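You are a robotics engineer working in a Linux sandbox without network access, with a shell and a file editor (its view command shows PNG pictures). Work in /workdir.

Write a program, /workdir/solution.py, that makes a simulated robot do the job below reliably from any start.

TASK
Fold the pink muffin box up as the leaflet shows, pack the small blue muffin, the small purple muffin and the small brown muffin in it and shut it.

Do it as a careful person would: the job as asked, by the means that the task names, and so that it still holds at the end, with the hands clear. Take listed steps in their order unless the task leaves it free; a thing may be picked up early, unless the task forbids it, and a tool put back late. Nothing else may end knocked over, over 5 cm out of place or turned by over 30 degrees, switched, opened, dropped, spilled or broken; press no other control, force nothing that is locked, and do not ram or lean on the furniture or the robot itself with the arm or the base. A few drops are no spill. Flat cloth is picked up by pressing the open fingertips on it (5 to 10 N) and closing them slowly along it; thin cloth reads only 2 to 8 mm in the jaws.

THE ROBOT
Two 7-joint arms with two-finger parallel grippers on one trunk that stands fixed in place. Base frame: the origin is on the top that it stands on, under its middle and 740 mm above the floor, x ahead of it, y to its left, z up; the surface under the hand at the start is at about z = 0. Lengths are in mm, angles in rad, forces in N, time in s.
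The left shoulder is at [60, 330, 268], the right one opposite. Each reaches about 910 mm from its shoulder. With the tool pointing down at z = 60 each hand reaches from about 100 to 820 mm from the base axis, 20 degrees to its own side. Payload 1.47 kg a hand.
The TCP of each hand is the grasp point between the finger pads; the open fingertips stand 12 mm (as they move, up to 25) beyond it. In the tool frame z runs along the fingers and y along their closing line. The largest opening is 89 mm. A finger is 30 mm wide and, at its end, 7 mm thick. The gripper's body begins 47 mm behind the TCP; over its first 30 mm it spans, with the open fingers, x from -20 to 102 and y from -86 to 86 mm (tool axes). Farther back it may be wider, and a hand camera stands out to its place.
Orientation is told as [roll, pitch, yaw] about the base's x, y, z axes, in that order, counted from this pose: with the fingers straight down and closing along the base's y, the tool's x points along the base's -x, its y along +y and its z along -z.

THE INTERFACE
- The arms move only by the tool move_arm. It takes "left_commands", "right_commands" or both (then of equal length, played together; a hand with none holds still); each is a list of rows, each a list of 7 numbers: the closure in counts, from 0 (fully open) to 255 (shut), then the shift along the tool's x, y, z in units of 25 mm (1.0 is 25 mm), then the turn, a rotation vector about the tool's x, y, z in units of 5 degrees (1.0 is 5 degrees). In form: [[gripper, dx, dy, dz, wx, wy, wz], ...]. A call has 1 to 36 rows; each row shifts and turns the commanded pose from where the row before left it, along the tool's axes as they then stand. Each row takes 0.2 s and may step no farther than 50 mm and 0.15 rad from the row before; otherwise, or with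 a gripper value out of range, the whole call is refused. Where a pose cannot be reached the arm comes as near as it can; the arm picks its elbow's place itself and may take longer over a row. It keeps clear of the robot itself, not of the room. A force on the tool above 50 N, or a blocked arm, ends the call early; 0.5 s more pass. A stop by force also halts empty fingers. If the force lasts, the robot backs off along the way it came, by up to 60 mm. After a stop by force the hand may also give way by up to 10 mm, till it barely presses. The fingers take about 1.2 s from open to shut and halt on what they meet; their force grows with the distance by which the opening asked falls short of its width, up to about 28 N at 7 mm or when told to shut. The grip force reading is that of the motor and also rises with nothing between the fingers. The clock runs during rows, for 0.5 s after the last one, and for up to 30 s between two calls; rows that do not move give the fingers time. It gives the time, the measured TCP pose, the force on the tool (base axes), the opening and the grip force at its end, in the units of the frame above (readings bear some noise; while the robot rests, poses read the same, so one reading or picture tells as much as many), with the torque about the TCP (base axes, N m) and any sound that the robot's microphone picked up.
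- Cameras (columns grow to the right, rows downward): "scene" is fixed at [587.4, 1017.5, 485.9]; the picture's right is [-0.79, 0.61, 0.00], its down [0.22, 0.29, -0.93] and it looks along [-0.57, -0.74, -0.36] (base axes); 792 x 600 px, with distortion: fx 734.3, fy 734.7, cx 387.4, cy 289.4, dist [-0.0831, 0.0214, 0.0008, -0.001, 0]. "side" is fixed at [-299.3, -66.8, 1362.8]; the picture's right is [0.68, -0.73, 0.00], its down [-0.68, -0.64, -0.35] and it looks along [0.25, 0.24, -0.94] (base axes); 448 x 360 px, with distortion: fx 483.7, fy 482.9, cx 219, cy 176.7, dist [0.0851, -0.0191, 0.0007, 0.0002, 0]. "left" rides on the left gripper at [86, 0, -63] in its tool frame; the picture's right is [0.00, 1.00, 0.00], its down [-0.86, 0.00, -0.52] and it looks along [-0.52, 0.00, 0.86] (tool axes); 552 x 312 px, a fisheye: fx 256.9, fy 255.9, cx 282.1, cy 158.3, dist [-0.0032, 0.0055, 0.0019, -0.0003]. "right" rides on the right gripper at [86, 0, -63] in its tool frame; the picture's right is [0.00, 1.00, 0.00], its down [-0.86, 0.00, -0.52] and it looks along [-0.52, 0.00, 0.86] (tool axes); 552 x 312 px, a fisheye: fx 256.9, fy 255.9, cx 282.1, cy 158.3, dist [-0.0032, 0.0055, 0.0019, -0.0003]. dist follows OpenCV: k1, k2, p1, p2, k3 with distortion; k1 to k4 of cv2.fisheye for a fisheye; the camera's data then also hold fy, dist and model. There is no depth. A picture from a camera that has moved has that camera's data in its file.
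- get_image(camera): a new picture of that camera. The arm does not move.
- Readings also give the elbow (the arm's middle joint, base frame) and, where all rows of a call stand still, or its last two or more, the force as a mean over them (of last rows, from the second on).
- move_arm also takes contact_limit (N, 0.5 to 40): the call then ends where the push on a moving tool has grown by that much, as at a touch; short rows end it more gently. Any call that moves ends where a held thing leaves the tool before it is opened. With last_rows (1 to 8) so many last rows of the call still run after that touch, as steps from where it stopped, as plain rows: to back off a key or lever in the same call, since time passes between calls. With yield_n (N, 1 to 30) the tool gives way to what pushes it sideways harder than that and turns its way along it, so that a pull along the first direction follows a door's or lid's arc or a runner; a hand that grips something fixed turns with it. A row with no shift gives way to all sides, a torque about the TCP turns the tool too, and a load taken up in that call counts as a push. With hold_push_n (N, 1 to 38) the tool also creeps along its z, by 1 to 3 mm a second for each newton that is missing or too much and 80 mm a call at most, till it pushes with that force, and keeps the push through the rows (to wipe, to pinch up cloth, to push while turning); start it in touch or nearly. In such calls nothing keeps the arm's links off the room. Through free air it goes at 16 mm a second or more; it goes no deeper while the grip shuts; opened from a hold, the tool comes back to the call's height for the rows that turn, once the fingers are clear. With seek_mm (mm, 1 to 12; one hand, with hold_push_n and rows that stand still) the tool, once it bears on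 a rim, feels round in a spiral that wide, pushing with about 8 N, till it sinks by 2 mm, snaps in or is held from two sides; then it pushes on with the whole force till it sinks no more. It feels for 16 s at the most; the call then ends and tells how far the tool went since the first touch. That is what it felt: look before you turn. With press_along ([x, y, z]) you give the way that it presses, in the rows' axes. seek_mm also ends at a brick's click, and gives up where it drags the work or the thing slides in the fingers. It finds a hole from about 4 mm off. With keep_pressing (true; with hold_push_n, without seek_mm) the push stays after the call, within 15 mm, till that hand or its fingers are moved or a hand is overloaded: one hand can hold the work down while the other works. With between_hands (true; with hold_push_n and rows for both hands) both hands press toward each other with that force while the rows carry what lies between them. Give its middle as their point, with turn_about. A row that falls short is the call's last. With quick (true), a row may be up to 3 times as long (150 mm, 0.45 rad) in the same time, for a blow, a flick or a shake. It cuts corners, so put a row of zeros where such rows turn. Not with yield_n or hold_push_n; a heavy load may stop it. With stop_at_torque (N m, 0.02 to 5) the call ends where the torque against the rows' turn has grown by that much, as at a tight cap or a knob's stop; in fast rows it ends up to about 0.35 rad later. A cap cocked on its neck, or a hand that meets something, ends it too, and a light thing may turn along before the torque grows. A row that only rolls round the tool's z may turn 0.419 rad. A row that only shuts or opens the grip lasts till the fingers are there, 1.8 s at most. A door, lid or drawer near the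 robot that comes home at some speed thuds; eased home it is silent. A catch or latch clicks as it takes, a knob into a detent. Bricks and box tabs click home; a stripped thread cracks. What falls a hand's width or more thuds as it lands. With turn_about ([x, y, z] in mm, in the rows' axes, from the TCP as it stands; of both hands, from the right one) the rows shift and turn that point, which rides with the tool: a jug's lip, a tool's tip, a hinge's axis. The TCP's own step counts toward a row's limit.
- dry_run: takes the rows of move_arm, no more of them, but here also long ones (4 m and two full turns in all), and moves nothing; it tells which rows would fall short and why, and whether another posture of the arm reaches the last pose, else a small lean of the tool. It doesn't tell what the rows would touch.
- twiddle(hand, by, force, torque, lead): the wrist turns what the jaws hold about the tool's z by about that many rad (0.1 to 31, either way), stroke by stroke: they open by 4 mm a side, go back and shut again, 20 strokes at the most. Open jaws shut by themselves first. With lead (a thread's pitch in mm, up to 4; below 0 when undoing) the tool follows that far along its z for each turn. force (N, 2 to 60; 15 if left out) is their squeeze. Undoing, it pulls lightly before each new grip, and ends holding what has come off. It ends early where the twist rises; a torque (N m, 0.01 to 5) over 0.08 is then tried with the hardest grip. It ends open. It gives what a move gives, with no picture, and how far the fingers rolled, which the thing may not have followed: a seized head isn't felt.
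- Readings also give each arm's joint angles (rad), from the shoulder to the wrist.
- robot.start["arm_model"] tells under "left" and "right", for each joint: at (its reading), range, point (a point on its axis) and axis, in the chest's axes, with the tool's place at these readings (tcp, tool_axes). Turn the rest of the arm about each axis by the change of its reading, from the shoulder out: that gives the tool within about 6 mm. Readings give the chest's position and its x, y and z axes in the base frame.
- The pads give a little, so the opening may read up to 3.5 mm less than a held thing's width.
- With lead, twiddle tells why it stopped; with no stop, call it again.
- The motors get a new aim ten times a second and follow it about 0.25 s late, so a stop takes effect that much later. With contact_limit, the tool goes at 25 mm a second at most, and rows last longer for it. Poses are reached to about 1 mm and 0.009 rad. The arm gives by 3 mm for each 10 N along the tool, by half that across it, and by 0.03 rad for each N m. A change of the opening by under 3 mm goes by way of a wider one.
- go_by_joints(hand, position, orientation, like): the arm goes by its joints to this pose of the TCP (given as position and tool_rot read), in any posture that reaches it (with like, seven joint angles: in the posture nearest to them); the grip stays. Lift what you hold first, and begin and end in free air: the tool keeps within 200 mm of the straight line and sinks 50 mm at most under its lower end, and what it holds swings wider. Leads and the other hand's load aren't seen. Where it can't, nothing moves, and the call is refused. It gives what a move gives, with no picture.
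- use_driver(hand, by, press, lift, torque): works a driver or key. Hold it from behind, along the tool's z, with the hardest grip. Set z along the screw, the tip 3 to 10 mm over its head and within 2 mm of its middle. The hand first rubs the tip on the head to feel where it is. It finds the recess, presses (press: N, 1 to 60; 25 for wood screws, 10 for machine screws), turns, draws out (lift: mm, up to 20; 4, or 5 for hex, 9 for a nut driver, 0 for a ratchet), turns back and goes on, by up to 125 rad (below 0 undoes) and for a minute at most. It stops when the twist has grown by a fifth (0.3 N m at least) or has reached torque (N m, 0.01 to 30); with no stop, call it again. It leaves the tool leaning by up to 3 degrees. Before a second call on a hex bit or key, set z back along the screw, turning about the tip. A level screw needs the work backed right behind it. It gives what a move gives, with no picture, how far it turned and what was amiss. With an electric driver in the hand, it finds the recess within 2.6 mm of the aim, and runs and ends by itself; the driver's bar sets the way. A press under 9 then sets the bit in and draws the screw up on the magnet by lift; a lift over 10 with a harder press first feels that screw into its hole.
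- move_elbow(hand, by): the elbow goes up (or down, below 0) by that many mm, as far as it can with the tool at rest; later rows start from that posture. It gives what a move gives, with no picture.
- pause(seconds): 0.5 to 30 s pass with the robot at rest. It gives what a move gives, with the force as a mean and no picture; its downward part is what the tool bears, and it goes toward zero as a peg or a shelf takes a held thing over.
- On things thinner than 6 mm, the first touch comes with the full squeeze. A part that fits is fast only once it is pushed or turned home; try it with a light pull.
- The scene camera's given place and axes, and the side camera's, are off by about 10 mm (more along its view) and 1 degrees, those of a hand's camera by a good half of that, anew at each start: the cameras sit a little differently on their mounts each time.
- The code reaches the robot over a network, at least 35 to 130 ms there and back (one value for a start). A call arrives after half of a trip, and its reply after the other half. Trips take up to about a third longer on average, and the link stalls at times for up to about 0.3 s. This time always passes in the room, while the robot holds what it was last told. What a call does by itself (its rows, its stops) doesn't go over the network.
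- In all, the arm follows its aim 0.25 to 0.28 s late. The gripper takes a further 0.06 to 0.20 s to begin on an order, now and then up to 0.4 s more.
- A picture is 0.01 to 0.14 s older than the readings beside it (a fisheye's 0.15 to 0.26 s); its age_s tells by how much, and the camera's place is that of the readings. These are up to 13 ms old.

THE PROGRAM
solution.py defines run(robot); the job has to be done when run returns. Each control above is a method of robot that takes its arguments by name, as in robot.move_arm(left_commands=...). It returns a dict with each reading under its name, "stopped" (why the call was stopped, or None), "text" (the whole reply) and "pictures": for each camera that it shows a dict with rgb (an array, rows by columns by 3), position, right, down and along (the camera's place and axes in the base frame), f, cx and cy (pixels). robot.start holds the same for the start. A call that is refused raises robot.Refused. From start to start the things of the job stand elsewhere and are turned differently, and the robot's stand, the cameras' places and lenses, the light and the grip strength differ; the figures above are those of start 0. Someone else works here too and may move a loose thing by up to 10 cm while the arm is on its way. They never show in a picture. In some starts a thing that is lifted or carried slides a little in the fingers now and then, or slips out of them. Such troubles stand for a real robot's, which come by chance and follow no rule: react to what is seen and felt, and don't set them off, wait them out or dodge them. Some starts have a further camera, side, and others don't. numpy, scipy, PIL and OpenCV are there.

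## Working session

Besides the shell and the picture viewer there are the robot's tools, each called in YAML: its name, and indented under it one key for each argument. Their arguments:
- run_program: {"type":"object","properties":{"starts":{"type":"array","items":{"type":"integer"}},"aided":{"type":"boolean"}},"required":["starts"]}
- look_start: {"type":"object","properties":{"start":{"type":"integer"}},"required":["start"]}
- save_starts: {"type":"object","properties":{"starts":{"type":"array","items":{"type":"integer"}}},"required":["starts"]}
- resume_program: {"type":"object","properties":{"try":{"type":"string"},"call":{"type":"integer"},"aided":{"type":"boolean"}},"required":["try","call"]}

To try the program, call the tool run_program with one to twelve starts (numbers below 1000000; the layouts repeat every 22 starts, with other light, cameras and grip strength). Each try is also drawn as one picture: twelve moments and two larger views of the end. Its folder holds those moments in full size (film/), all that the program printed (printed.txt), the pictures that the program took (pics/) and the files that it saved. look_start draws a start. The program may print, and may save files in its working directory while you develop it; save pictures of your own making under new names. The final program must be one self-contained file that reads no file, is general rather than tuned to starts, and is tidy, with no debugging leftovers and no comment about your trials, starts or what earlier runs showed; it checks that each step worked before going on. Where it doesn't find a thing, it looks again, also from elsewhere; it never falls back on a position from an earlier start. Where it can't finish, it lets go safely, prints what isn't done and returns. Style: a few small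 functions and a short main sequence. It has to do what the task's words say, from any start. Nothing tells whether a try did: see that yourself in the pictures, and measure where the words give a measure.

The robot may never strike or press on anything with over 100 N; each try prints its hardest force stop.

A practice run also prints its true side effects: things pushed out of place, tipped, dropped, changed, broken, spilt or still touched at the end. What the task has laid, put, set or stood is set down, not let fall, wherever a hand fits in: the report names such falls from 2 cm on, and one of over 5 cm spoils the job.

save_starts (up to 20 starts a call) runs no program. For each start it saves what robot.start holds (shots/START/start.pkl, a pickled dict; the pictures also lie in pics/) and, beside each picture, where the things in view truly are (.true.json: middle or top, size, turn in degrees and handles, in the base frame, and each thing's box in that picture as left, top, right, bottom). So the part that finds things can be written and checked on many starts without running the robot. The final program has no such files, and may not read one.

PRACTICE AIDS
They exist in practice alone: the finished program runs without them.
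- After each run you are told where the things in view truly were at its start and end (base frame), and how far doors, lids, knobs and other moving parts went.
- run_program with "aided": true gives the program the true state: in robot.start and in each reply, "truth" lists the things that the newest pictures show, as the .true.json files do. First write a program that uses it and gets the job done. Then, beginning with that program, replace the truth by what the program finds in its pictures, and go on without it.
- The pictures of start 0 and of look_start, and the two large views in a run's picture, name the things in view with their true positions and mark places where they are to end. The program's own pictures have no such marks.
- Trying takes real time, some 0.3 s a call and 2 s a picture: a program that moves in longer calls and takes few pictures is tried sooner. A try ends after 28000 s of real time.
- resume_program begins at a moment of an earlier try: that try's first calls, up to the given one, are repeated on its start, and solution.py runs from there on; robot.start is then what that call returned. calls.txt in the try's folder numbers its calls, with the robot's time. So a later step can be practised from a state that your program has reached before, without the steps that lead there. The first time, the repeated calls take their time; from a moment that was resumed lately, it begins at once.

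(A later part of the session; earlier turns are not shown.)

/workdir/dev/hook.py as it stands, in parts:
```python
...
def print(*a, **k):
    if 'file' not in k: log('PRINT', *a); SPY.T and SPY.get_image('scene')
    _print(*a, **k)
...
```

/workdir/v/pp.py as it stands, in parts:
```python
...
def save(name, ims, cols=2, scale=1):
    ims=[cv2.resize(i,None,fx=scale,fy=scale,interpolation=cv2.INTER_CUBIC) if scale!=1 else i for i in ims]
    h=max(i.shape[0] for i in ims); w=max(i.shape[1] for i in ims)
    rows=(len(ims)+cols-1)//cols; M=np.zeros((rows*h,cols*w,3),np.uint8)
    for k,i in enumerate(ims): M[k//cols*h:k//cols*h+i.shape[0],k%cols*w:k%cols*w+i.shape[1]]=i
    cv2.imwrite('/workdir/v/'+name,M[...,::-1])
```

View /workdir/runs/069_start5019/film.png

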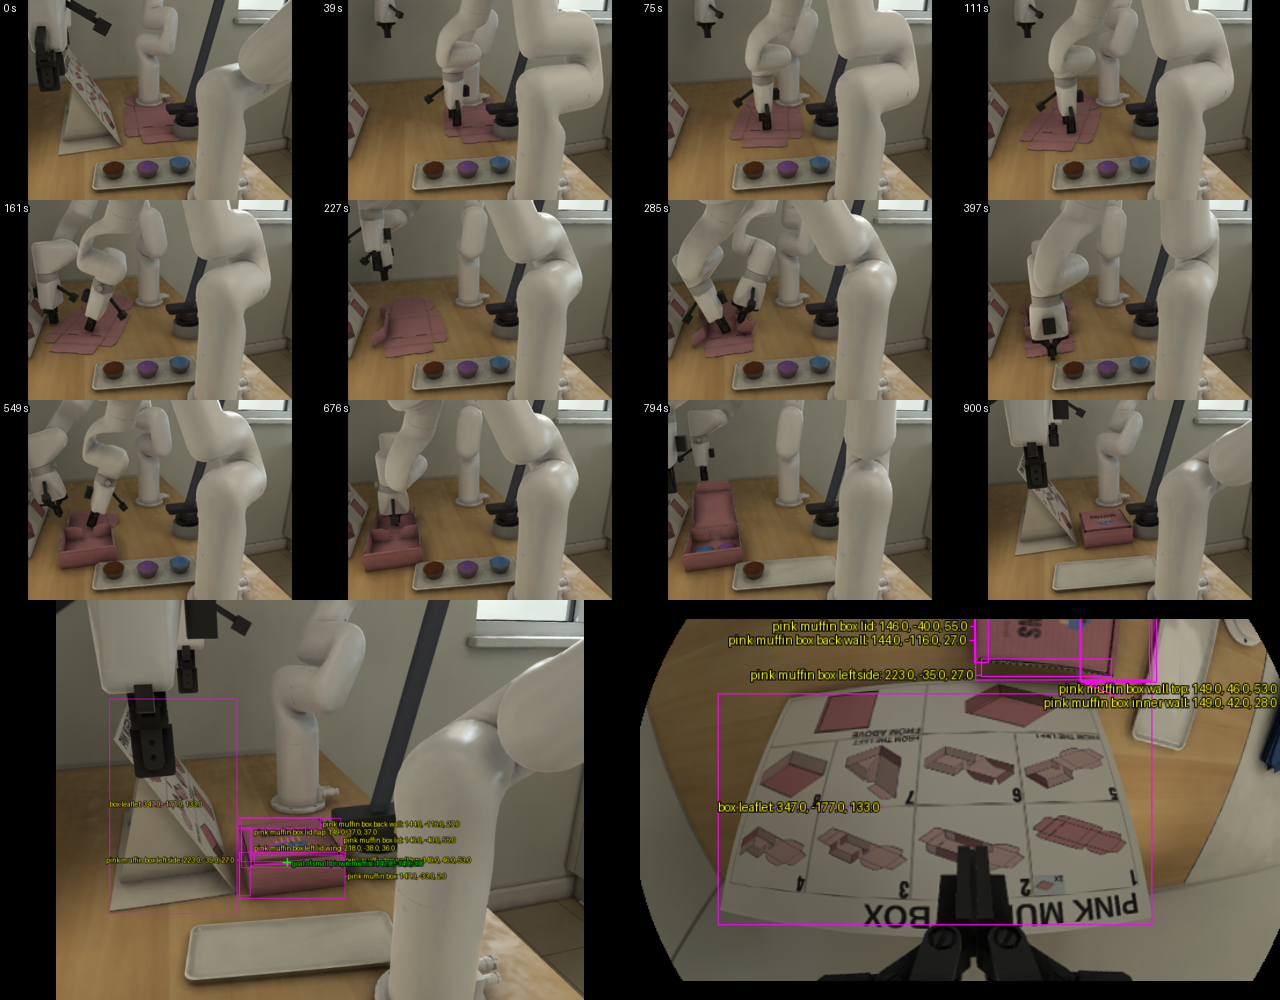

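View /workdir/runs/069_start5009/film.png

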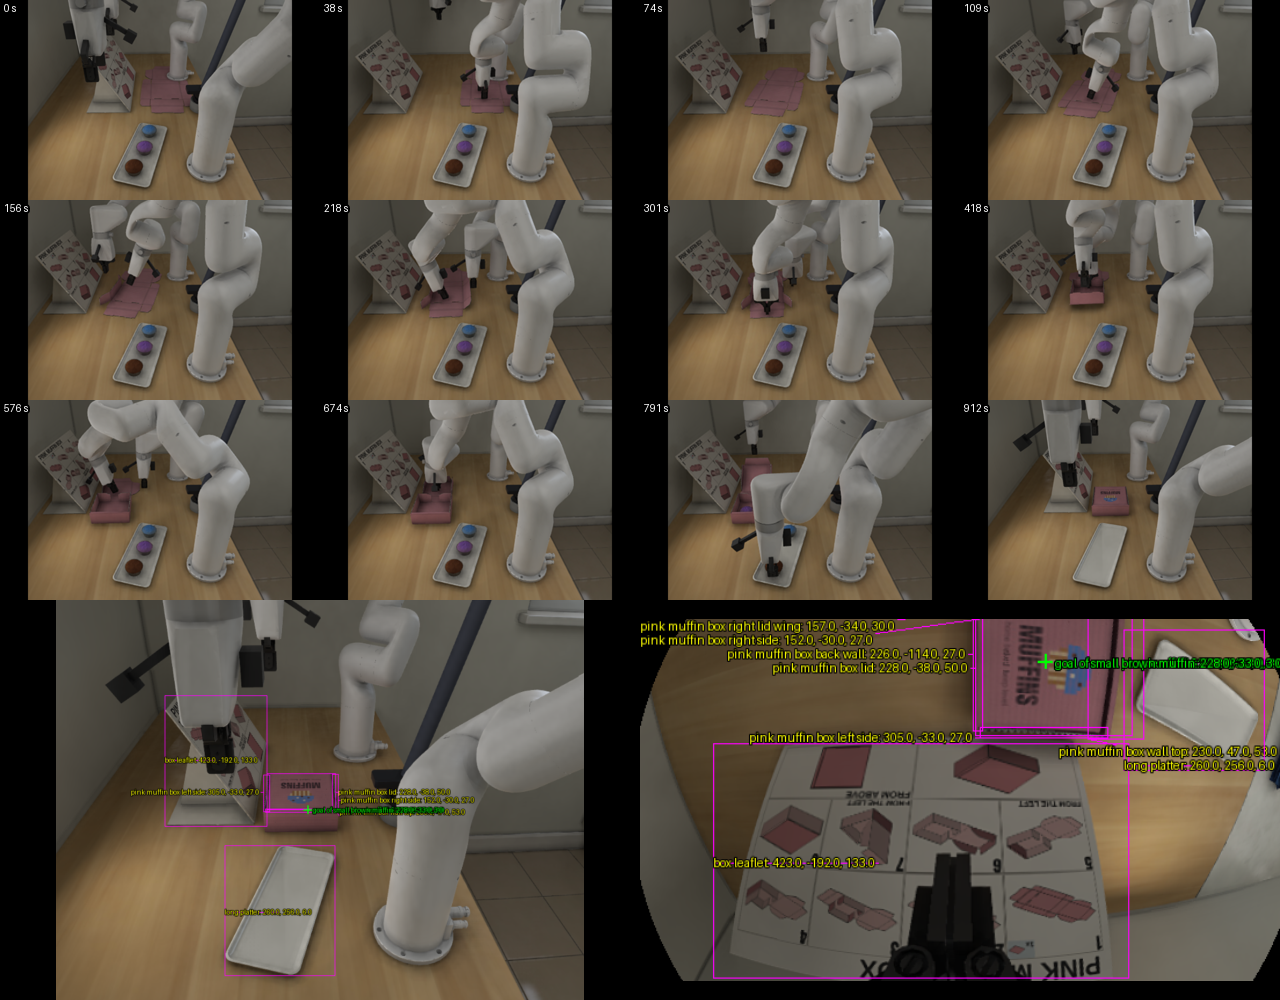

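```bash
cd /workdir; ls runs/069_start5019 runs/069_start5019/film; ls runs/069_start5019/pics | tail -12; grep -n -i -E "stop" runs/069_start5009/calls.txt | cut -c1-220 | head -60; head -c 600 runs/069_start5009/calls.txt
```

```text
runs/069_start5019:
calls.txt
film
film.png
pics
printed.txt
solution.py

runs/069_start5019/film:
00_0s.png
01_39s.png
02_75s.png
03_111s.png
04_161s.png
05_227s.png
06_285s.png
07_397s.png
08_549s.png
09_676s.png
10_794s.png
11_900s.png
511_left.json
511_left.png
523_left.json
523_left.png
549_left.json
549_left.png
557_left.json
557_left.png
561_right.json
561_right.png
568_right.json
568_right.png
1 1.0 s move_arm
2 2.0 s move_arm
3 7.5 s move_arm
4 8.7 s go_by_joints
5 8.8 s get_image
6 10.7 s move_arm
7 10.7 s get_image
8 14.2 s move_arm
9 19.6 s move_arm
10 22.6 s move_arm
11 25.4 s move_arm
12 27.3 s move_arm
13 28.9 s move_arm
14 30.0 s move_arm
15 31.5 s go_by_joints
16 31.6 s get_image
17 35.3 s move_arm
18 35.4 s get_image
19 37.5 s move_arm
20 39.2 s move_arm
21 39.9 s move_arm
22 41.3 s move_arm
23 42.0 s move_arm
24 43.5 s move_arm
25 44.3 s move_arm
26 46.7 s move_arm
27 47.5 s move_arm
28 51.4 s move_arm
29 52.2 s move_arm
30 53.5 s move_arm
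31 55.0 s move_arm
32 56.5 s mov
```

```bash
cd /workdir; python3 - <<'E'
from PIL import Image
import glob
def last(d,k,n): return sorted(glob.glob(f'runs/{d}/pics/*_{k}.png'))[-n]
W=Image.new('RGB',(1500,1000))
a=Image.open('runs/069_start5019/film/11_900s.png'); print(a.size)
W.paste(a.crop((250,300,470,460)).resize((660,480),Image.LANCZOS),(0,0))
b=Image.open(glob.glob('runs/069_start5021/film/11_*')[0])
W.paste(b.crop((200,200,530,440)).resize((660,480),Image.LANCZOS),(0,500))
for j,d in enumerate(['069_start5019','069_start5021']):
    for i,n in enumerate((2,1)):
        p=last(d,'left',n); print(p)
        W.paste(Image.open(p).crop((140,0,420,312)).resize((420,468),Image.LANCZOS),(660+420*i,500*j))
W.save('v/end5019.png')
E
ls runs/069_start5019/pics | grep png | tr '\n' ' '; cat dev/hook.py | head -120
```

```text
(640, 400)
runs/069_start5019/pics/549_left.png
runs/069_start5019/pics/557_left.png
runs/069_start5021/pics/526_left.png
runs/069_start5021/pics/535_left.png
000_left.png 000_right.png 000_scene.png 000_side.png 006_left.png 008_right.png 021_left.png 023_left.png 032_left.png 050_left.png 068_left.png 086_left.png 105_left.png 114_left.png 118_left.png 121_left.png 123_left.png 162_left.png 173_left.png 221_left.png 262_left.png 322_left.png 332_left.png 366_left.png 375_left.png 418_left.png 448_left.png 470_left.png 473_left.png 475_left.png 477_left.png 490_left.png 492_left.png 494_left.png 507_left.png 509_left.png 511_left.png 523_left.png 549_left.png 557_left.png 561_right.png 568_right.png 
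# ================= dev instrumentation =================
import pickle, sys, os
np.set_printoptions(precision=1, suppress=True, linewidth=200)
Rot = Rotation; tipz = tip_reach; HANDS = ('left', 'right')
LOG = open('log.txt', 'w'); REC = open('rec.pkl', 'wb'); PICS = open('pics.pkl', 'wb')
def log(*a): print(*a, file=LOG, flush=True)
SHORT = {'back wall':'BW','front wall':'FW','inner wall':'IW','wall top':'WT','left back ear':'LBE','left front ear':'LFE','left side':'LS','right back ear':'RBE','right front ear':'RFE','right side':'RS','lid':'LID','lid flap':'FL','left lid wing':'LW','right lid wing':'RW'}
def truth(r): return {t['name'].replace('pink muffin box', 'B').strip(): t for t in r.get('truth', [])}
def rpy2R(r): return Rot.from_euler('xyz', r).as_matrix() @ TOOL_DOWN
def R2rpy(R): return Rot.from_matrix(R @ TOOL_DOWN).as_euler('xyz')
class Spy:
    Refused = None
    def __init__(s, robot):
        s.r = robot; s.start = s.last = robot.start; s.n = 0; s.Refused = robot.Refused; s.seen = {}; s.T = truth(s.last); s.check = True; s.clicked = False
        m = robot.start.get('arm_model') or pickle.load(open('/workdir/shots/0/start.pkl', 'rb'))['arm_model']
        s.arms = {h: Arm(h, m[h]) for h in HANDS}
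    def state(s, r):
        T = truth(r); s.T.update(T); b = T.get('B'); S = {}
        if b: S['B'] = '(%.0f,%.0f y%.1f%s)' % (*b['centre'][:2], b['yaw'] % 360 - 180, ' t%.0f' % b['tilt'] if b['tilt'] > 1 else '')
        for n, t in sorted(T.items()):
            if 'now' in t: S[SHORT.get(n[2:], n)] = '%.0f' % (t['now'] if abs(t['now']) > 1.5 else 0); s.seen.setdefault(SHORT.get(n[2:], n), '0')
            elif 'small' in n: S[n.split()[1][:2]] = '(%.0f,%.0f,%.0f%s)' % (*t['centre'], ' t%.0f' % t['tilt'] if t['tilt'] > 4 else '')
            elif 'leaflet' in n: S['leaf'] = '(%.0f,%.0f y%.0f%s)' % (*t['centre'][:2], t['yaw'], ' t%.0f' % t['tilt'] if t['tilt'] > 1 else '')
        out = ' '.join(k + v for k, v in S.items() if s.seen.get(k) != v); s.seen.update(S); return out
    def tag(s):
        f = sys._getframe(2)
        while f and (f.f_code.co_name in ('play', 'move', 'feel', 'push', 'press', 'move_arm', 'get_image', 'done', 'move_both', 'picture', 'fly', 'look', 'attempt')): f = f.f_back
        return f.f_code.co_name
    def done(s, r, what):
        s.n += 1; s.last = r if 'left_position' in r else s.last
        pickle.dump((s.n, {k: v for k, v in r.items() if k != 'pictures'}), REC); REC.flush()
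        st = (r.get('stopped') or '').replace('the force on the tool changed by as much as was asked', 'TOUCH').replace('stopped in ', '').split('; the comm')[0].replace(' (right hand)', '').replace(' (left hand)', '').replace('the held thing left the tool', 'LEFT')
        s.clicked |= 'click' in r.get('text', '')
        extra = ' '.join(l for l in r.get('text', '').split('\n') if 'sound' in l or 'short by' in l or 'hear' in l or 'leant' in l or 'click' in l or 'thud' in l)
        log(' '.join(('#%d %s %s %s | %s %s' % (s.n, s.tag(), what, st, s.state(r), extra)).split()))
        return r
    def move_arm(s, **kw):
        P = {}
        for h in HANDS:
            if kw.get(h + '_commands'):
                p, R = np.array(s.last[h + '_position']), rpy2R(s.last[h + '_tool_rot']); P[h] = []
                for r in kw[h + '_commands']:
                    p = p + R @ (np.array(r[1:4]) * 25); R = R @ Rot.from_rotvec(np.radians(r[4:]) * 5).as_matrix(); P[h].append((p, R, WIDEST * (1 - r[0] / 255)))
        if s.check:
            g = path_gap(s, P)
            if g[0] < 20: log('  GAP %.0f' % g[0], g[1], g[2], 'row', g[3])
        r = s.r.move_arm(**kw); what = ''
        for h in P:
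            q = read_pose(r, h, 0); F = np.array(r.get(h + '_mean force', r[h + '_wrist_force']))
            what += '%s%s w%.0f%s ' % (h[0].upper(), fingertips(q).round(1), q[6], ' F%s' % F.round().astype(int) if np.linalg.norm(F) > 1.7 else '')
        return s.done(r, what)
    def go_by_joints(s, **kw):
        h = kw['hand']; q = np.degrees(s.last[h + '_joint angles']).round()
        try: r = s.r.go_by_joints(**kw)
        except s.Refused as e: log('REFUSED', e); raise
        return s.done(r, 'joints %s %s -> %s' % (h, q, np.degrees(r[h + '_joint angles']).round()))
    def get_image(s, camera):
        r = s.done(s.r.get_image(camera=camera), 'pic ' + camera); p = dict(r['pictures'].get(camera, {}))
        if p:
            p['rgb'] = cv2.imencode('.png', np.ascontiguousarray(p['rgb']))[1]
            pickle.dump(dict(n=s.n, camera=camera, tag=s.tag(), pic=p, T=dict(s.T), read={k: v for k, v in s.last.items() if k not in ('pictures', 'truth', 'arm_model')}), PICS); PICS.flush()
        return r
    def pause(s, seconds): return s.done(s.r.pause(seconds=seconds), 'pause')
_TN = {c: 'B ' + c.replace('far', 'left').replace('near', 'right').replace('wing', 'lid wing').replace('flap', 'lid flap') for c in CREASES}
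_run, _fit, _print, _fl, _fm, _cal = run, fit_box, print, find_leaflet, find_muffins, calibrate
def print(*a, **k):
    if 'file' not in k: log('PRINT', *a); SPY.T and SPY.get_image('scene')
    _print(*a, **k)
def fit_box(views, guesses):
    st, q = _fit(views, guesses); T = SPY.T
    if 'B' in T:
        b = T['B']; tr = np.array([*b['centre'][:2], b['yaw'] % 360 - 180] + [T.get(_TN[c], {}).get('now', 0) for c in CREASES]); e = st - tr
        bad = {c: '%.0f/%.0f' % (a, t) for c, a, t in zip(CREASES, st[3:], tr[3:]) if abs(a - t) > 5}
        log('  SEE%s' % ('!' if abs(e[:2]).max() > 4 or abs(e[2]) > 1.5 or bad or q < 0.85 else ''), st[:3], 'err', e[:3], 'q%.2f' % q, bad or '')
    else: log('  SEE%s' % ('!' * int(q < 0.85)), st[:3], st[3:].round().astype(int), 'q%.2f' % q)
    return st, q
def find_leaflet(view, guesses):
    f = _fl(view, guesses); log('  LEAF', f and np.r_[f.point(96, 0)[:2], f.yaw - 90]); return f
def find_muffins(view):
    f = _fm(view); log('  MUF', {c: (p - SPY.T.get('small %s muffin' % c, dict(centre=[0, 0]))['centre'][:2]) for c, p in f.items()}); return f
def calibrate(views, state):
    n, q = _cal(views, state); log('  CAL', n, 'q%.2f' % q); return n, q
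def run(robot):
    global SPY
    SPY = Spy(robot); _run(SPY); log('END', SPY.last.get('clock'))
def rodr(a, t):
    K = np.array([[0, -a[2], a[1]], [a[2], 0, -a[0]], [-a[1], a[0], 0]]); return np.eye(3) + np.sin(t) * K + (1 - np.cos(t)) * K @ K
class Arm:
    def __init__(s, h, m):
        CH = np.array([0, 0, 267.8]); s.h = h
        s.at = np.array(m['at']); s.rng = np.array(m['range']); s.pt = np.array(m['point']) + CH
        s.ax = np.array(m['axis']); s.ax /= np.linalg.norm(s.ax, axis=1)[:, None]
        s.tcp = np.array(m['tcp']) + CH; s.R = Rot.from_matrix(np.array(m['tool_axes']).T).as_matrix()
    def fk(s, q):
        R = np.eye(3); t = np.zeros(3); P = []; A = []
        for i in range(7):
            P.append(R @ s.pt[i] + t); A.append(R @ s.ax[i])
            Q = rodr(s.ax[i], q[i] - s.at[i]); t = R @ (s.pt[i] - Q @ s.pt[i]) + t; R = R @ Q
        return R @ s.tcp + t, R @ s.R, np.array(P), np.array(A)
    def ik(s, q, p, R, it=60, q0=None, k=0.0):
        q = np.array(q, float)
        for _ in range(it):
            pp, RR, P, A = s.fk(q)
            e = np.r_[(p - pp) / 300, Rot.from_matrix(R @ RR.T).as_rotvec()]
            J = np.vstack([np.cross(A, pp - P).T / 300, A.T])
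            Ji = J.T @ np.linalg.inv(J @ J.T + 1e-5 * np.eye(6))
            d = Ji @ e
            if q0 is not None: d = d + k * (np.eye(7) - Ji @ J) @ (q0 - q)
            n = np.abs(d).max(); q += d * min(1, 0.15 / max(n, 1e-9))
            if n < 1e-4: break
        return q
    def posture(s, p, R):
        d = p - 150 * R[:, 2] - s.pt[0]; az = np.arctan2(d[1], d[0]); yaw = np.arctan2(-R[1, 0], -R[0, 0])
        sg = s.ax[0][2] > 0
        q7 = (np.pi + (az - yaw) * (1 if sg else -1) + np.pi) % (2 * np.pi) - np.pi
        q0 = np.array([az if sg else -az, 0, 0, 2.3, 0, 0.8, q7])
        return s.ik(q0, p, R, q0=q0, k=0.3)
from scipy.spatial.distance import cdist
def _box(x0,x1,y0,y1,z0,z1,s=16):
```

View /workdir/v/end5019.png

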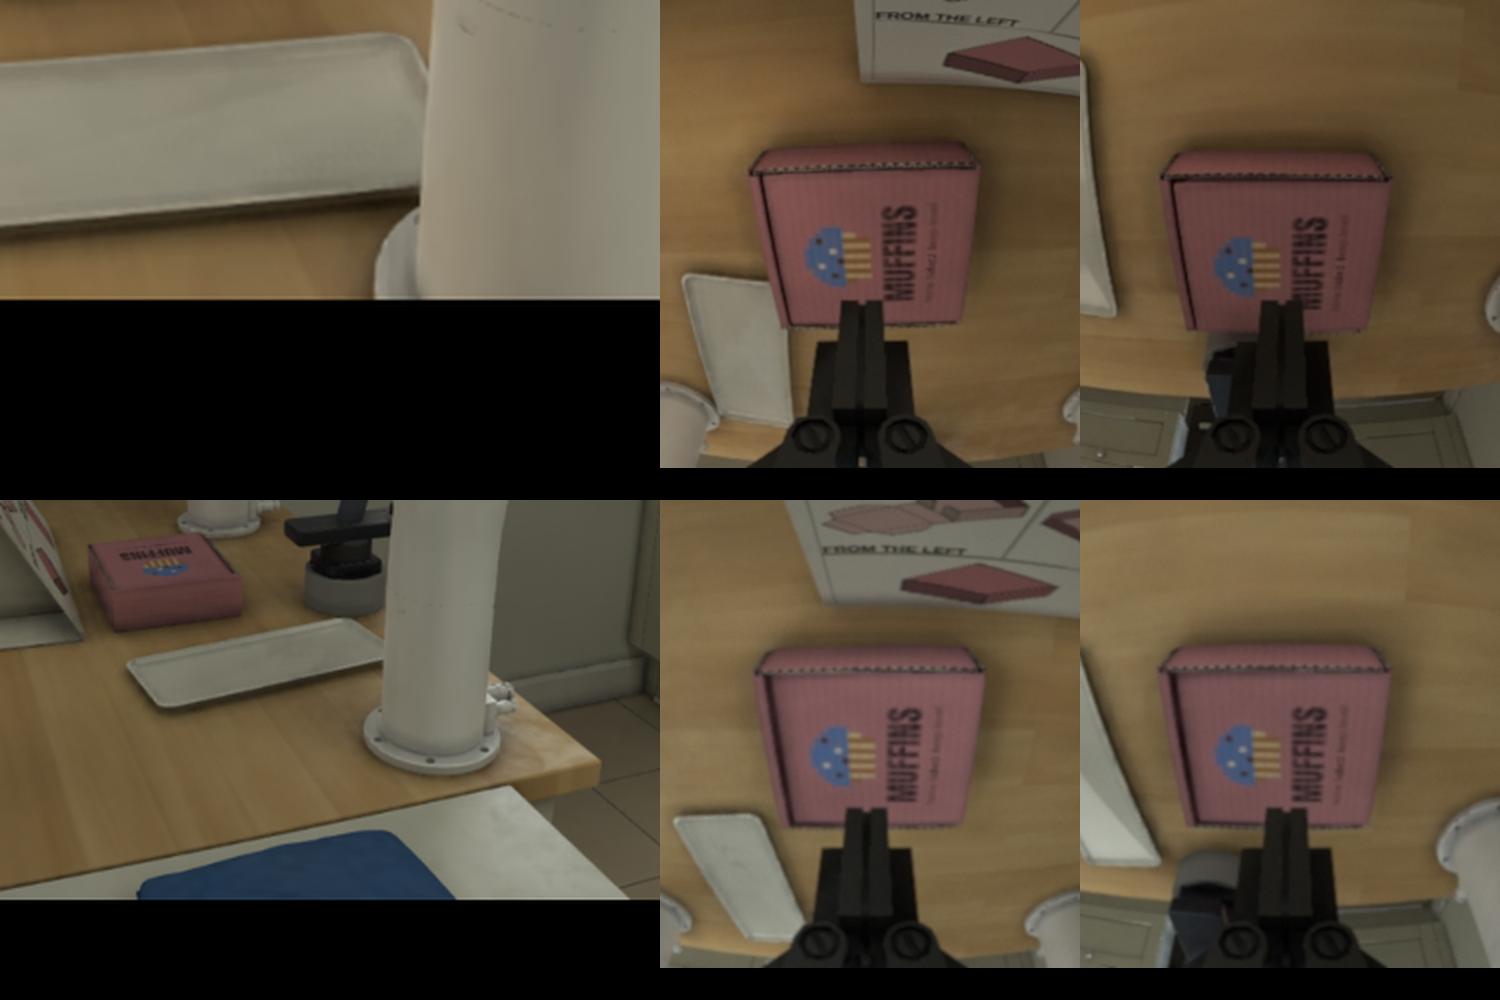

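```bash
cd /workdir; cat sol/b_vision.py; for d in runs/0[56]*; do [ -f $d/log.txt ] && echo -n "$(basename $d): $(awk '/shut_lid/{f=1} f' $d/log.txt | grep -o 'LID[0-9-]*' | tail -3 | tr '\n' ' ') | "; done | fold -w 200
```

```text
# ------------------------------------------------------------------ vision

SIDES = {"far": 1, "near": -1}


def across(*half):
    """The outline of a panel that lies on the blank's middle line, from its half."""
    return [(-half[0][0], half[0][1]), *half, *[(-u, v) for u, v in half[:0:-1]]]


def beside(name):
    """The panels on the side that is far from the robot or near to it."""
    ear = [(78, 78), (126, 78), (126, 118), (117, 137), (78, 137)]
    outlines = {"side": ("floor", [(76.5, -78), (76.5, 78), (127.5, 78), (127.5, -78)]),
                "front ear": (name + " side", ear),
                "back ear": (name + " side", [(u, -v) for u, v in ear]),
                "wing": ("lid", [(72, -139), (72, -280), (115.5, -264), (115.5, -192), (110, -172), (94, -150)])}
    return {f"{name} {part}": (parent, [(SIDES[name] * u, v) for u, v in outline])
            for part, (parent, outline) in outlines.items()}


# Each panel with the one that it hangs on and its outline on the flat blank; the first edge is its crease.
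PANELS = {
    "floor": (None, across((76.5, -81.5), (76.5, 81.5))),
    "front wall": ("floor", across((76.5, 81.5), (76.5, 132.5))),
    "wall top": ("front wall", across((74, 132.5), (74, 139.5))),
    "inner wall": ("wall top", across((73, 139.5), (70, 189))),
    "back wall": ("floor", across((76.5, -81.5), (76.5, -132.5))),
    "lid": ("back wall", across((72, -132.5), (72, -285.5))),
    "flap": ("lid", across((68, -285.5), (56, -329))),
    **beside("far"), **beside("near")}
CREASES = list(PANELS)[1:]
FLAT = np.zeros(len(CREASES))
LOWEST = np.array([-90 if "ear" in crease.split() else -22 for crease in CREASES])


class Box(Frame):
    """The box's frame with the angle of each crease."""

    def __init__(self, state):
        super().__init__(*state[:3])
        self.state, self.angles = state, dict(zip(CREASES, state[3:]))


def edge_points(corners, spacing=6):
    """Points all round an outline."""
    corners = np.array(corners, float)
    return np.vstack([np.linspace(a, b, int(np.linalg.norm(b - a) / spacing) + 1, endpoint=False)
                      for a, b in zip(corners, np.roll(corners, -1, 0))])


FACES = {name: edge_points([(u, v, 1.5) for u, v in outline]) for name, (_, outline) in PANELS.items()}
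HINGES = {name: normal((face[1] - face[0]) * (np.cross(face.mean(0) - face[0], UP) @ (face[1] - face[0])))
          for name, face in FACES.items()}


def box_faces(state, eye):
    """The outline of the face that each panel turns to the eye; state is x, y, yaw and the angle of each crease."""
    placed = {"floor": (turned(0, 0, state[2]), np.r_[state[:2], 0])}
    for name, angle in zip(CREASES, state[3:]):
        fold, hinge = turned(*angle * HINGES[name]), FACES[name][0]
        axes, origin = placed[PANELS[name][0]]
        placed[name] = axes @ fold, origin + axes @ (hinge - fold @ hinge)
    return [FACES[name] @ axes.T + origin + 1.5 * axes[:, 2] * np.tanh((eye - origin) @ axes[:, 2] / 20)
            for name, (axes, origin) in placed.items()]


def leaflet_face(place, margin=0):
    """The lower part of the leaflet's sloping board; place is the middle of its foot and its yaw."""
    foot, top = -margin, 100
    return [edge_points([Frame(*place).point(0.5 * s, side * (210 + margin), 0.866 * s)
                         for s, side in ((foot, -1), (foot, 1), (top, 1), (top, -1))], 20)]


def morph(mask, operation, size):
    kernel = cv2.getStructuringElement(cv2.MORPH_ELLIPSE, (size, size))
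    return cv2.morphologyEx(mask.astype(np.uint8), operation, kernel) > 0


def depth_in(mask):
    return cv2.distanceTransform(mask.astype(np.uint8), cv2.DIST_L2, cv2.DIST_MASK_PRECISE)


def sample(image, pixels):
    return map_coordinates(image.astype(np.float32), pixels.T[::-1], order=1)


class View:
    """A hand camera's picture, sorted by colour. mount corrects the camera's place by a shift and a turn."""

    def __init__(self, picture, mount):
        self.picture, self.mount, self.eye = picture, mount, np.array(picture["position"])
        self.axes = np.array([picture[axis] for axis in ("right", "down", "along")])
        light = cv2.GaussianBlur(picture["rgb"].astype(np.float32), (0, 0), 0.8)
        red, green, blue = np.log(light + 4).transpose(2, 0, 1)
        magenta, warmth, brightness = red + blue - 2 * green, red - blue, light.max(2)
        pink = (0.09 < magenta) & (magenta < 0.7) & (abs(warmth - 0.3) < 0.35) & (brightness > 15)
        warmth -= np.median(warmth[pink]) if pink.sum() > 500 else 0.3
        self.pink = morph(morph(pink, cv2.MORPH_OPEN, 3), cv2.MORPH_CLOSE, 5)
        self.wood = morph((brightness > 30) & (magenta < 0.09) & (warmth > 0.02), cv2.MORPH_OPEN, 3) & ~self.pink
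        self.white = (brightness > 45) & (warmth > -0.4) & ~self.pink & ~self.wood
        table = (abs(red - green - 0.17) < 0.17) & (abs(blue - green + 0.42) < 0.18) & (brightness > 45)
        redder, bluer = (hue - np.median(hue[table]) for hue in (red - green, blue - green))
        self.muffins = {"blue": (redder < -0.22) & (bluer - redder > 0.8) & (brightness > 35),
                        "purple": (redder > -0.05) & (bluer > 0.66),
                        "brown": (redder > 0.16) & (bluer < 0.16)}

    def project(self, points):
        lens = self.picture
        x, y, z = ((points - self.eye) @ (turned(*self.mount[3:]) @ self.axes).T + self.mount[:3]).T
        radius = np.hypot(x, y) + 1e-9
        angle = np.arctan2(radius, z)
        scale = angle * np.polyval([*lens["dist"][::-1], 1], np.minimum(angle, 1.4) ** 2) / radius
        return np.c_[lens["cx"] + lens["f"] * scale * x, lens["cy"] + lens["fy"] * scale * y]

    def draw(self, faces):
        mask = np.zeros(self.pink.shape, np.uint8)
        pixels = np.round(16 * self.project(np.vstack(faces))).astype(np.int32)
        for outline in np.split(pixels, np.cumsum([len(face) for face in faces])[:-1]):
            cv2.fillPoly(mask, [outline], 1, shift=4)
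        return mask > 0

    def patches(self, mask, z):
        """The patches of a mask as they would lie on the table at this height: middle, area and width of each."""
        x, y = np.meshgrid(np.arange(-100, 620, 2), np.arange(-600, 800, 2))
        laid = sample(mask, self.project(np.c_[x.ravel(), y.ravel(), np.full(x.size, z)])).reshape(x.shape) > 0.5
        laid = morph(morph(laid, cv2.MORPH_CLOSE, 3), cv2.MORPH_OPEN, 5).astype(np.uint8)
        for outline in cv2.findContours(laid, cv2.RETR_EXTERNAL, cv2.CHAIN_APPROX_NONE)[0]:
            moments = cv2.moments(outline)
            middle = 2 * np.array([moments["m10"], moments["m01"]]) / max(moments["m00"], 1) + [x[0, 0], y[0, 0]]
            yield middle, 4 * moments["m00"], 4 * cv2.minEnclosingCircle(outline)[1]


def climb(score, state, steps, rounds):
    """Search along each number of the state in turn, with ever finer steps."""
    best = score(state)
    for halving in range(rounds):
        moves, better = np.diag(steps)[np.nonzero(steps)] / 2 ** halving, True
        while better:
            better = False
            for move in (*moves, *-moves):
                while (trial := score(state + move)) > best:
                    state, best, better = state + move, trial, True
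    return state


def outline_misfit(view, state):
    """A function of the state: how far the box's outline lies from the pink one, where that meets the table."""
    faces = box_faces(state, view.eye)
    pixels = view.project(np.vstack(faces))
    hidden = morph(~view.pink & ~view.wood, cv2.MORPH_OPEN, 5)
    hidden[[0, -1]] = hidden[:, [0, -1]] = True
    inside = depth_in(morph(view.draw(faces), cv2.MORPH_CLOSE, 7))
    used = (sample(inside, pixels) < 1.5) & (sample(depth_in(~hidden), pixels) > 5)
    distance = cv2.GaussianBlur(depth_in(~view.pink) - depth_in(view.pink), (0, 0), 1)
    return lambda tried: sample(distance, view.project(np.vstack(box_faces(tried, view.eye))[used]))


def refine(views, numbers, spread, state_of):
    """Nudge the numbers until the outline fits. Returns them and the share of the outline that does."""
    def misses_at(tried):
        return np.concatenate([misfit(state_of(tried)) for misfit in misfits])

    expected = numbers
    for scale in (6, 4, 3, 2, 1.5, 1.5, 1, 1):
        misfits = [outline_misfit(view, state_of(numbers)) for view in views]
        misses = misses_at(numbers)
        slopes = np.array([(misses_at(numbers + nudge) - misses) / 0.1 for nudge in 0.1 * np.eye(len(numbers))])
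        weighted = slopes * 0.3 / (1 + (misses / scale) ** 2)
        pull = weighted @ misses + (numbers - expected) / spread ** 2
        numbers = numbers - np.linalg.solve(weighted @ slopes.T + np.diag(1 / spread ** 2), pull)
    return numbers, np.sum(abs(misses_at(numbers)) < 2.5) / max(len(misses), 100)


def calibrate(views, place):
    """Correct the camera's mount, which the views share, from pictures of the flat blank."""
    def state_of(numbers):
        views[0].mount[:] = numbers[3:]
        return np.r_[numbers[:3], FLAT]

    return refine(views, np.r_[place, np.zeros(6)], np.array([50, 50, 20, 4, 4, 6, 0.6, 0.6, 0.6]), state_of)


def fit_box(views, guesses):
    """The state that best explains the pictures, searched from each guess, and how well it does."""
    def search(guess):
        def score(state):
            if any(state[3:] < LOWEST):
                return -np.inf
            covered = sum(worth[view.draw(box_faces(state, view.eye))].sum() for view, worth in zip(views, worths))
            bends = abs(state - guess)[3:]
            return covered - 5 * bends.sum() - 50 * np.count_nonzero(bends) - (state[2] - guess[2]) ** 2

        state = climb(score, guess, np.r_[32, 32, 8, FLAT], 4)
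        state = climb(score, state, np.r_[8, 8, 2, FLAT + 40], 3)
        return score(state), state

    worths = [view.pink.astype(np.int8) - view.wood for view in views]
    state = max(map(search, guesses), key=lambda found: found[0])[1]
    return refine(views, state, np.r_[20, 20, 10, FLAT + 2], lambda numbers: numbers)


def find_blank(view):
    """The flat blank, which is the largest pink patch, or None."""
    middle, area, _ = max(view.patches(view.pink, 0), key=lambda patch: patch[1], default=(0, 0, 0))
    if area < 30000:
        return None
    state, share = fit_box([view], [np.r_[middle + (0, 55), 0, FLAT]])
    return Box(np.r_[state[:3], FLAT]) if share > 0.4 else None


def find_leaflet(view, guesses):
    """The place of the white board, which has the table or the blank round it, or None."""
    def score(place):
        board = view.draw(leaflet_face(place))
        border = view.draw(leaflet_face(place, 35)) & ~board
        if min(board.sum(), border.sum()) < 3000:
            return -1
        return ground[border].mean() - ground[board].mean()

    _, labels, stats, _ = cv2.connectedComponentsWithStats(view.pink.astype(np.uint8))
    ground = view.wood | view.pink & (stats[:, cv2.CC_STAT_AREA] > 4000)[labels]
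    place = max((climb(score, np.array(guess, float), [32, 32, 8], 5) for guess in guesses), key=score)
    if score(place) > 0.7 and view.white[view.draw(leaflet_face(place))].mean() > 0.4:
        return Frame(*place)
    return None


def find_muffins(view):
    """The place of each muffin in sight: a round patch of its colour and size."""
    found = {}
    for colour, mask in view.muffins.items():
        flaws = [(abs(np.log(max(area, 1) / 2100)) + 2 * abs(np.log(width / 55)), *middle)
                 for middle, area, width in view.patches(mask, 29)]
        if flaws and min(flaws)[0] < 1.1:
            found[colour] = np.array(min(flaws)[1:])
    return found
050_start0: LID4  | 050_start1: LID42 LID40 LID19  | 050_start12: LID3  | 050_start16:  | 050_start2: LID67 LID49 LID48  | 050_start3: LID42 LID23 LID22  | 050_start4: LID90 LID77 LID50  | 050_start5:
 LID51 LID31 LID30  | 050_start6:  | 050_start7:  | 050_start9: LID66 LID48 LID47  | 051_start0: LID51 LID52 LID50  | 051_start1: LID57 LID53 LID51  | 051_start12: LID57 LID45 LID43  | 051_start3: LID
57 LID44 LID42  | 051_start5: LID57 LID50 LID48  | 051_start6: LID49 LID50 LID47  | 051_start7: LID56 LID45 LID44  | 051_start9: LID50 LID51 LID50  | 052_start0: LID82 LID85 LID94  | 052_start1: LID85
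 LID93 LID92  | 052_start12: LID83 LID85 LID93  | 052_start5: LID82 LID85 LID94  | 052_start6: LID87 LID94 LID95  | 052_start9: LID82 LID84 LID94  | 053_start0:  | 053_start5:  | 054_start0: LID86 LID
92 LID93  | 054_start5: LID84 LID87 LID94  | 055_start23: LID81 LID84 LID92  | 055_start24: LID87 LID92 LID93  | 055_start25:  | 055_start26: LID84 LID93 LID94  | 055_start28:  | 055_start29:  | 055_s
tart30: LID84 LID87 LID94  | 055_start31:  | 055_start34: LID84 LID87 LID94  | 055_start35: LID87 LID93 LID94  | 055_start37: LID85 LID92 LID93  | 055_start38: LID84 LID88 LID93  | 056_start32: LID86 
LID93 LID94  | 056_start33: LID84 LID87 LID93  | 056_start36: LID83 LID87 LID93  | 056_start39: LID82 LID85 LID94  | 056_start40: LID88 LID93 LID94  | 056_start41: LID92 LID94 LID93  | 056_start46:  |
 056_start47: LID84 LID92 LID93  | 056_start50: LID86 LID93 LID94  | 056_start51:  | 056_start52:  | 056_start53: LID84 LID87 LID94  | 057_start51:  | 058_start66: LID87 LID93 LID94  | 058_start67: LI
D85 LID92 LID93  | 058_start68: LID83 LID86 LID94  | 058_start69: LID83 LID86 LID93  | 058_start70: LID87 LID93 LID94  | 058_start71: LID84 LID88 LID93  | 058_start73: LID84 LID86 LID93  | 058_start74
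: LID56 LID57 LID46  | 058_start78: LID84 LID87 LID94  | 058_start79: LID86 LID93 LID94  | 059_start1000: LID46 LID48 LID35  | 059_start1001: LID44 LID46 LID34  | 059_start1002: LID43 LID45 LID34  | 0
59_start1003: LID44 LID46 LID34  | 059_start1004: LID83 LID85 LID87  | 059_start1005: LID36 LID46 LID35  | 059_start1006: LID44 LID45 LID34  | 059_start1007: LID46 LID48 LID34  | 059_start1008: LID47 
LID49 LID36  | 059_start1009: LID45 LID47 LID35  | 059_start1019:  | 059_start1020:  | 060_start1012:  | 060_start1013: LID84 LID86 LID94  | 060_start1014:  | 060_start1015: LID86 LID93 LID94  | 060_s
tart1016:  | 060_start1017: LID84 LID87 LID94  | 060_start1018: LID83 LID87 LID94  | 060_start1041:  | 060_start1042:  | 060_start1046:  | 060_start1049: LID82 LID86 LID94  | 060_start1050:  | 061_sta
rt2205: LID82 LID86 LID94  | 061_start2207: LID81 LID85 LID93  | 061_start2208: LID86 LID92 LID93  | 061_start2209: LID85 LID93 LID94  | 061_start2210: LID85 LID88 LID94  | 061_start2211: LID84 LID87 
LID95  | 061_start2212: LID82 LID85 LID94  | 061_start2213: LID84 LID87 LID94  | 061_start2214: LID83 LID86 LID94  | 061_start2215: LID82 LID85 LID93  | 061_start2216: LID82 LID86 LID94  | 061_start22
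17: LID84 LID87 LID94  | 064_start3017:  | 064_start3039:  | 064_start3061:  | 065_start2214:  | 065_start3017:  | 066_start2214:  | 066_start2215:  | 066_start3017:  | 067_start3017:  | 067_start4003
:  | 067_start4004:  | 067_start4005:  | 067_start4007: LID82 LID84 LID94  | 067_start4009: LID85 LID93 LID94  | 067_start4011: LID82 LID86 LID93  | 067_start4012: LID82 LID86 LID94  | 068_start3017: 
LID82 LID84 LID93  | 068_start4003: LID82 LID84 LID94  | 068_start4004: LID83 LID86 LID94  | 068_start4005: LID84 LID86 LID94  | 068_start4007: LID81 LID85 LID93  | 068_start4013: LID84 LID86 LID94  |
 
```

```bash
cd /workdir; python3 - <<'E'
from PIL import Image
import glob
W=Image.new('RGB',(1400,900))
a=Image.open('runs/069_start5019/film/11_900s.png')
W.paste(a.crop((200,180,410,315)).resize((700,450),Image.LANCZOS),(0,0))
W.paste(Image.open('runs/069_start5019/pics/561_right.png').resize((700,396)),(700,0))
W.paste(Image.open('runs/069_start5019/pics/568_right.png').resize((700,396)),(700,450))
a=Image.open('runs/069_start5019/pics/000_side.png'); W.paste(a.resize((560,450)),(0,450))
W.save('v/end5019b.png')
E
tail -32 runs/069_start5019/calls.txt | tr '\n' ';'; cat runs/069_start5019/pics/557_left.json
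```

```text
482 847.1 s move_arm;483 848.4 s move_arm;484 849.5 s move_arm;485 851.7 s move_arm;486 852.4 s move_arm;487 854.4 s move_arm;488 855.6 s move_arm;489 856.9 s move_arm;490 858.5 s move_arm;491 860.0 s go_by_joints;492 862.1 s move_arm;493 863.7 s go_by_joints;494 865.8 s move_arm;495 865.9 s get_image;496 869.6 s move_arm;497 870.5 s move_arm;498 874.7 s move_arm;499 875.9 s move_arm;500 876.8 s move_arm;501 880.0 s move_arm;502 881.4 s go_by_joints;503 881.4 s get_image;504 883.7 s move_arm;505 886.9 s move_arm;506 886.9 s get_image;507 889.8 s move_arm;508 891.4 s move_arm;509 893.2 s move_arm;510 897.6 s move_arm;511 898.8 s move_arm;512 900.1 s move_arm;513 900.2 s get_image;{"position": [323.7, -44.4, 300.5], "right": [-0.0015, -1.0, 0.0025], "down": [-0.853, 0.0025, 0.5218], "along": [-0.5218, -0.0014, -0.853], "f": 256.9, "cx": 282.1, "cy": 158.3, "fy": 255.9, "dist": [-0.0032, 0.0055, 0.0019, -0.0003], "model": "fisheye", "age_s": 0.247}
```

View /workdir/v/end5019b.png

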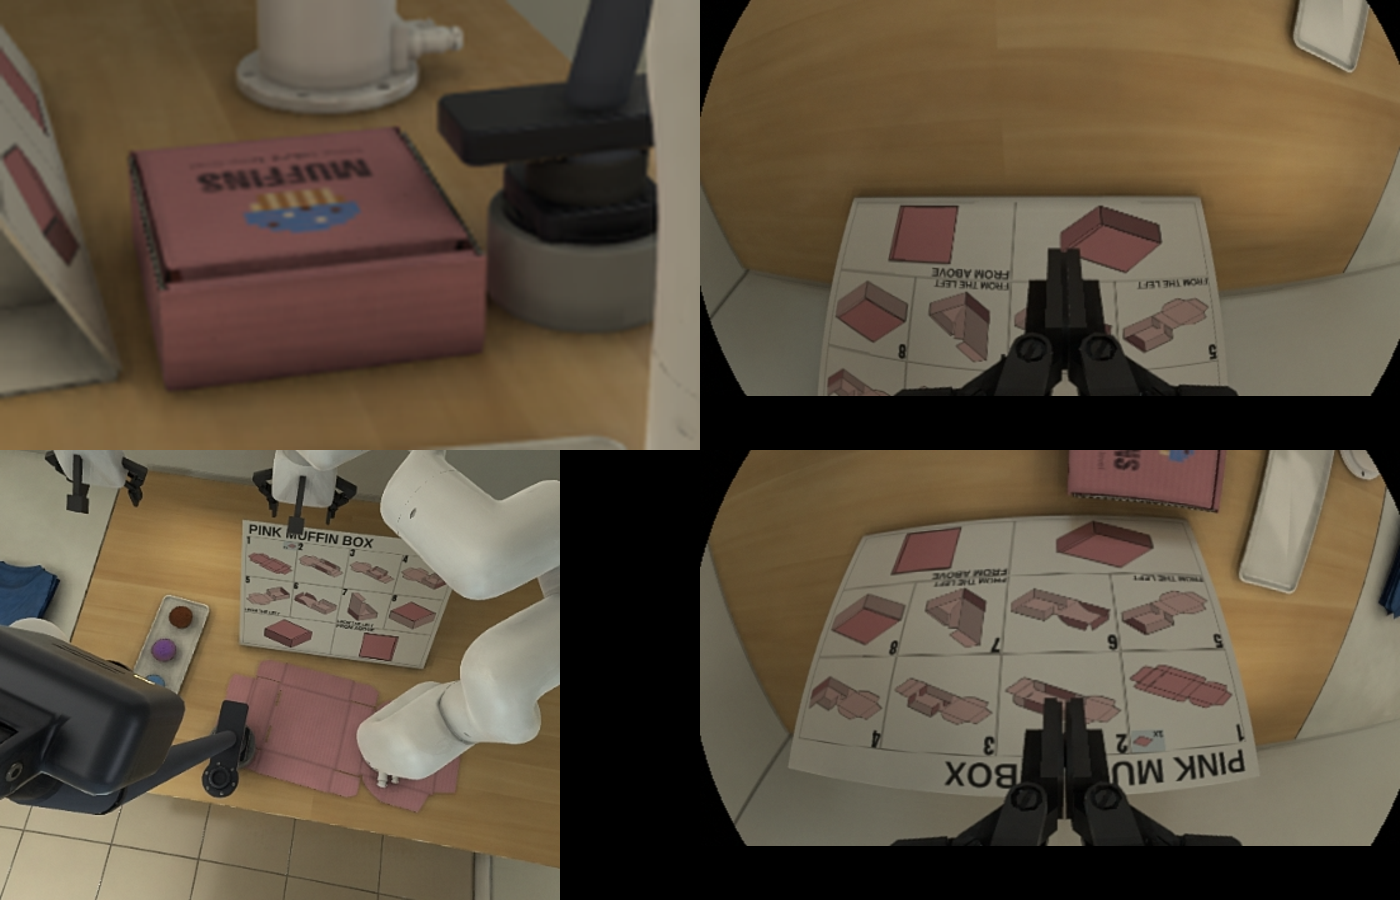

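```bash
cd /workdir; cp solution.py dev/final069.py; dev/mk; wc -l solution.py; awk '{printf "%s:%s%s ", $1, $2, ($4=="move_arm"?"":"["$4"]")}' runs/069_start5009/calls.txt | cut -d' ' -f130-330 | fold -w 200
```

```text
1426 solution.py
130:223.2 131:224.2 132:227.2 133:228.6 134:229.7 135:231.7 136:235.9 137:239.4 138:240.4 139:241.4 140:242.4 141:243.3 142:245.7 143:246.7 144:248.3 145:249.4 146:250.6 147:251.8[go_by_joints] 148:25
2.9 149:254.7 150:256.0[go_by_joints] 151:258.2 152:258.2[get_image] 153:261.8 154:263.1 155:265.1 156:266.3 157:267.7 158:269.3 159:270.8 160:274.9 161:276.3 162:278.1 163:279.9 164:281.2 165:282.5[g
o_by_joints] 166:283.7 167:285.4 168:287.0[go_by_joints] 169:289.1 170:289.2[get_image] 171:292.2 172:293.6 173:295.3 174:296.5 175:297.9 176:299.5 177:301.1 178:305.1 179:308.5 180:311.1 181:312.1 18
2:314.0 183:318.1 184:321.5 185:324.1 186:325.1 187:326.7 188:330.1 189:331.5 190:333.6 191:334.7 192:336.1 193:337.3 194:338.6 195:342.7 196:346.1 197:348.6 198:349.6 199:351.6 200:355.6 201:359.0 20
2:361.7 203:362.7 204:364.3 205:366.1 206:368.0 207:368.1[get_image] 208:371.6 209:373.3 210:374.5 211:376.2 212:377.8 213:379.4 214:381.5 215:382.5 216:383.5 217:385.2 218:386.4 219:388.4 220:390.2 2
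21:392.6 222:393.9 223:396.1 224:400.2 225:403.2 226:404.2 227:405.2 228:407.5 229:408.5 230:409.9 231:411.5 232:415.1 233:416.8 234:418.1 235:421.0 236:424.0 237:425.8 238:429.1 239:432.1 240:433.7 2
41:435.4 242:437.2 243:439.3 244:442.8 245:445.1 246:446.3 247:448.7 248:450.8 249:451.5 250:453.3 251:454.5 252:455.9 253:457.8 254:459.1 255:460.5 256:461.9 257:464.2 258:465.6 259:467.1 260:468.1 2
61:469.8 262:470.9[go_by_joints] 263:472.2 264:472.3[get_image] 265:475.2 266:476.1 267:477.9 268:481.1 269:482.9 270:484.2 271:485.2 272:487.2 273:487.2[get_image] 274:490.8 275:492.2 276:494.0 277:4
95.8 278:497.3 279:500.1 280:501.5 281:502.5 282:503.4 283:506.1 284:507.3 285:510.6 286:512.4 287:515.2 288:516.3 289:519.3 290:520.7 291:521.9 292:523.8 293:528.0 294:530.4 295:531.4 296:532.4 297:5
34.7 298:535.7 299:537.3 300:538.5 301:539.6 302:541.4 303:542.3[go_by_joints] 304:546.9 305:547.0[get_image] 306:550.6 307:551.8 308:553.5 309:555.5 310:557.5 311:558.9 312:559.9 313:561.8 314:561.9[
get_image] 315:563.4 316:564.6 317:567.0 318:568.8 319:570.6 320:572.7 321:574.1 322:575.1 323:576.1 324:578.7 325:579.9 326:583.2 327:585.2 328:586.2 329:587.1 330:588.1
```

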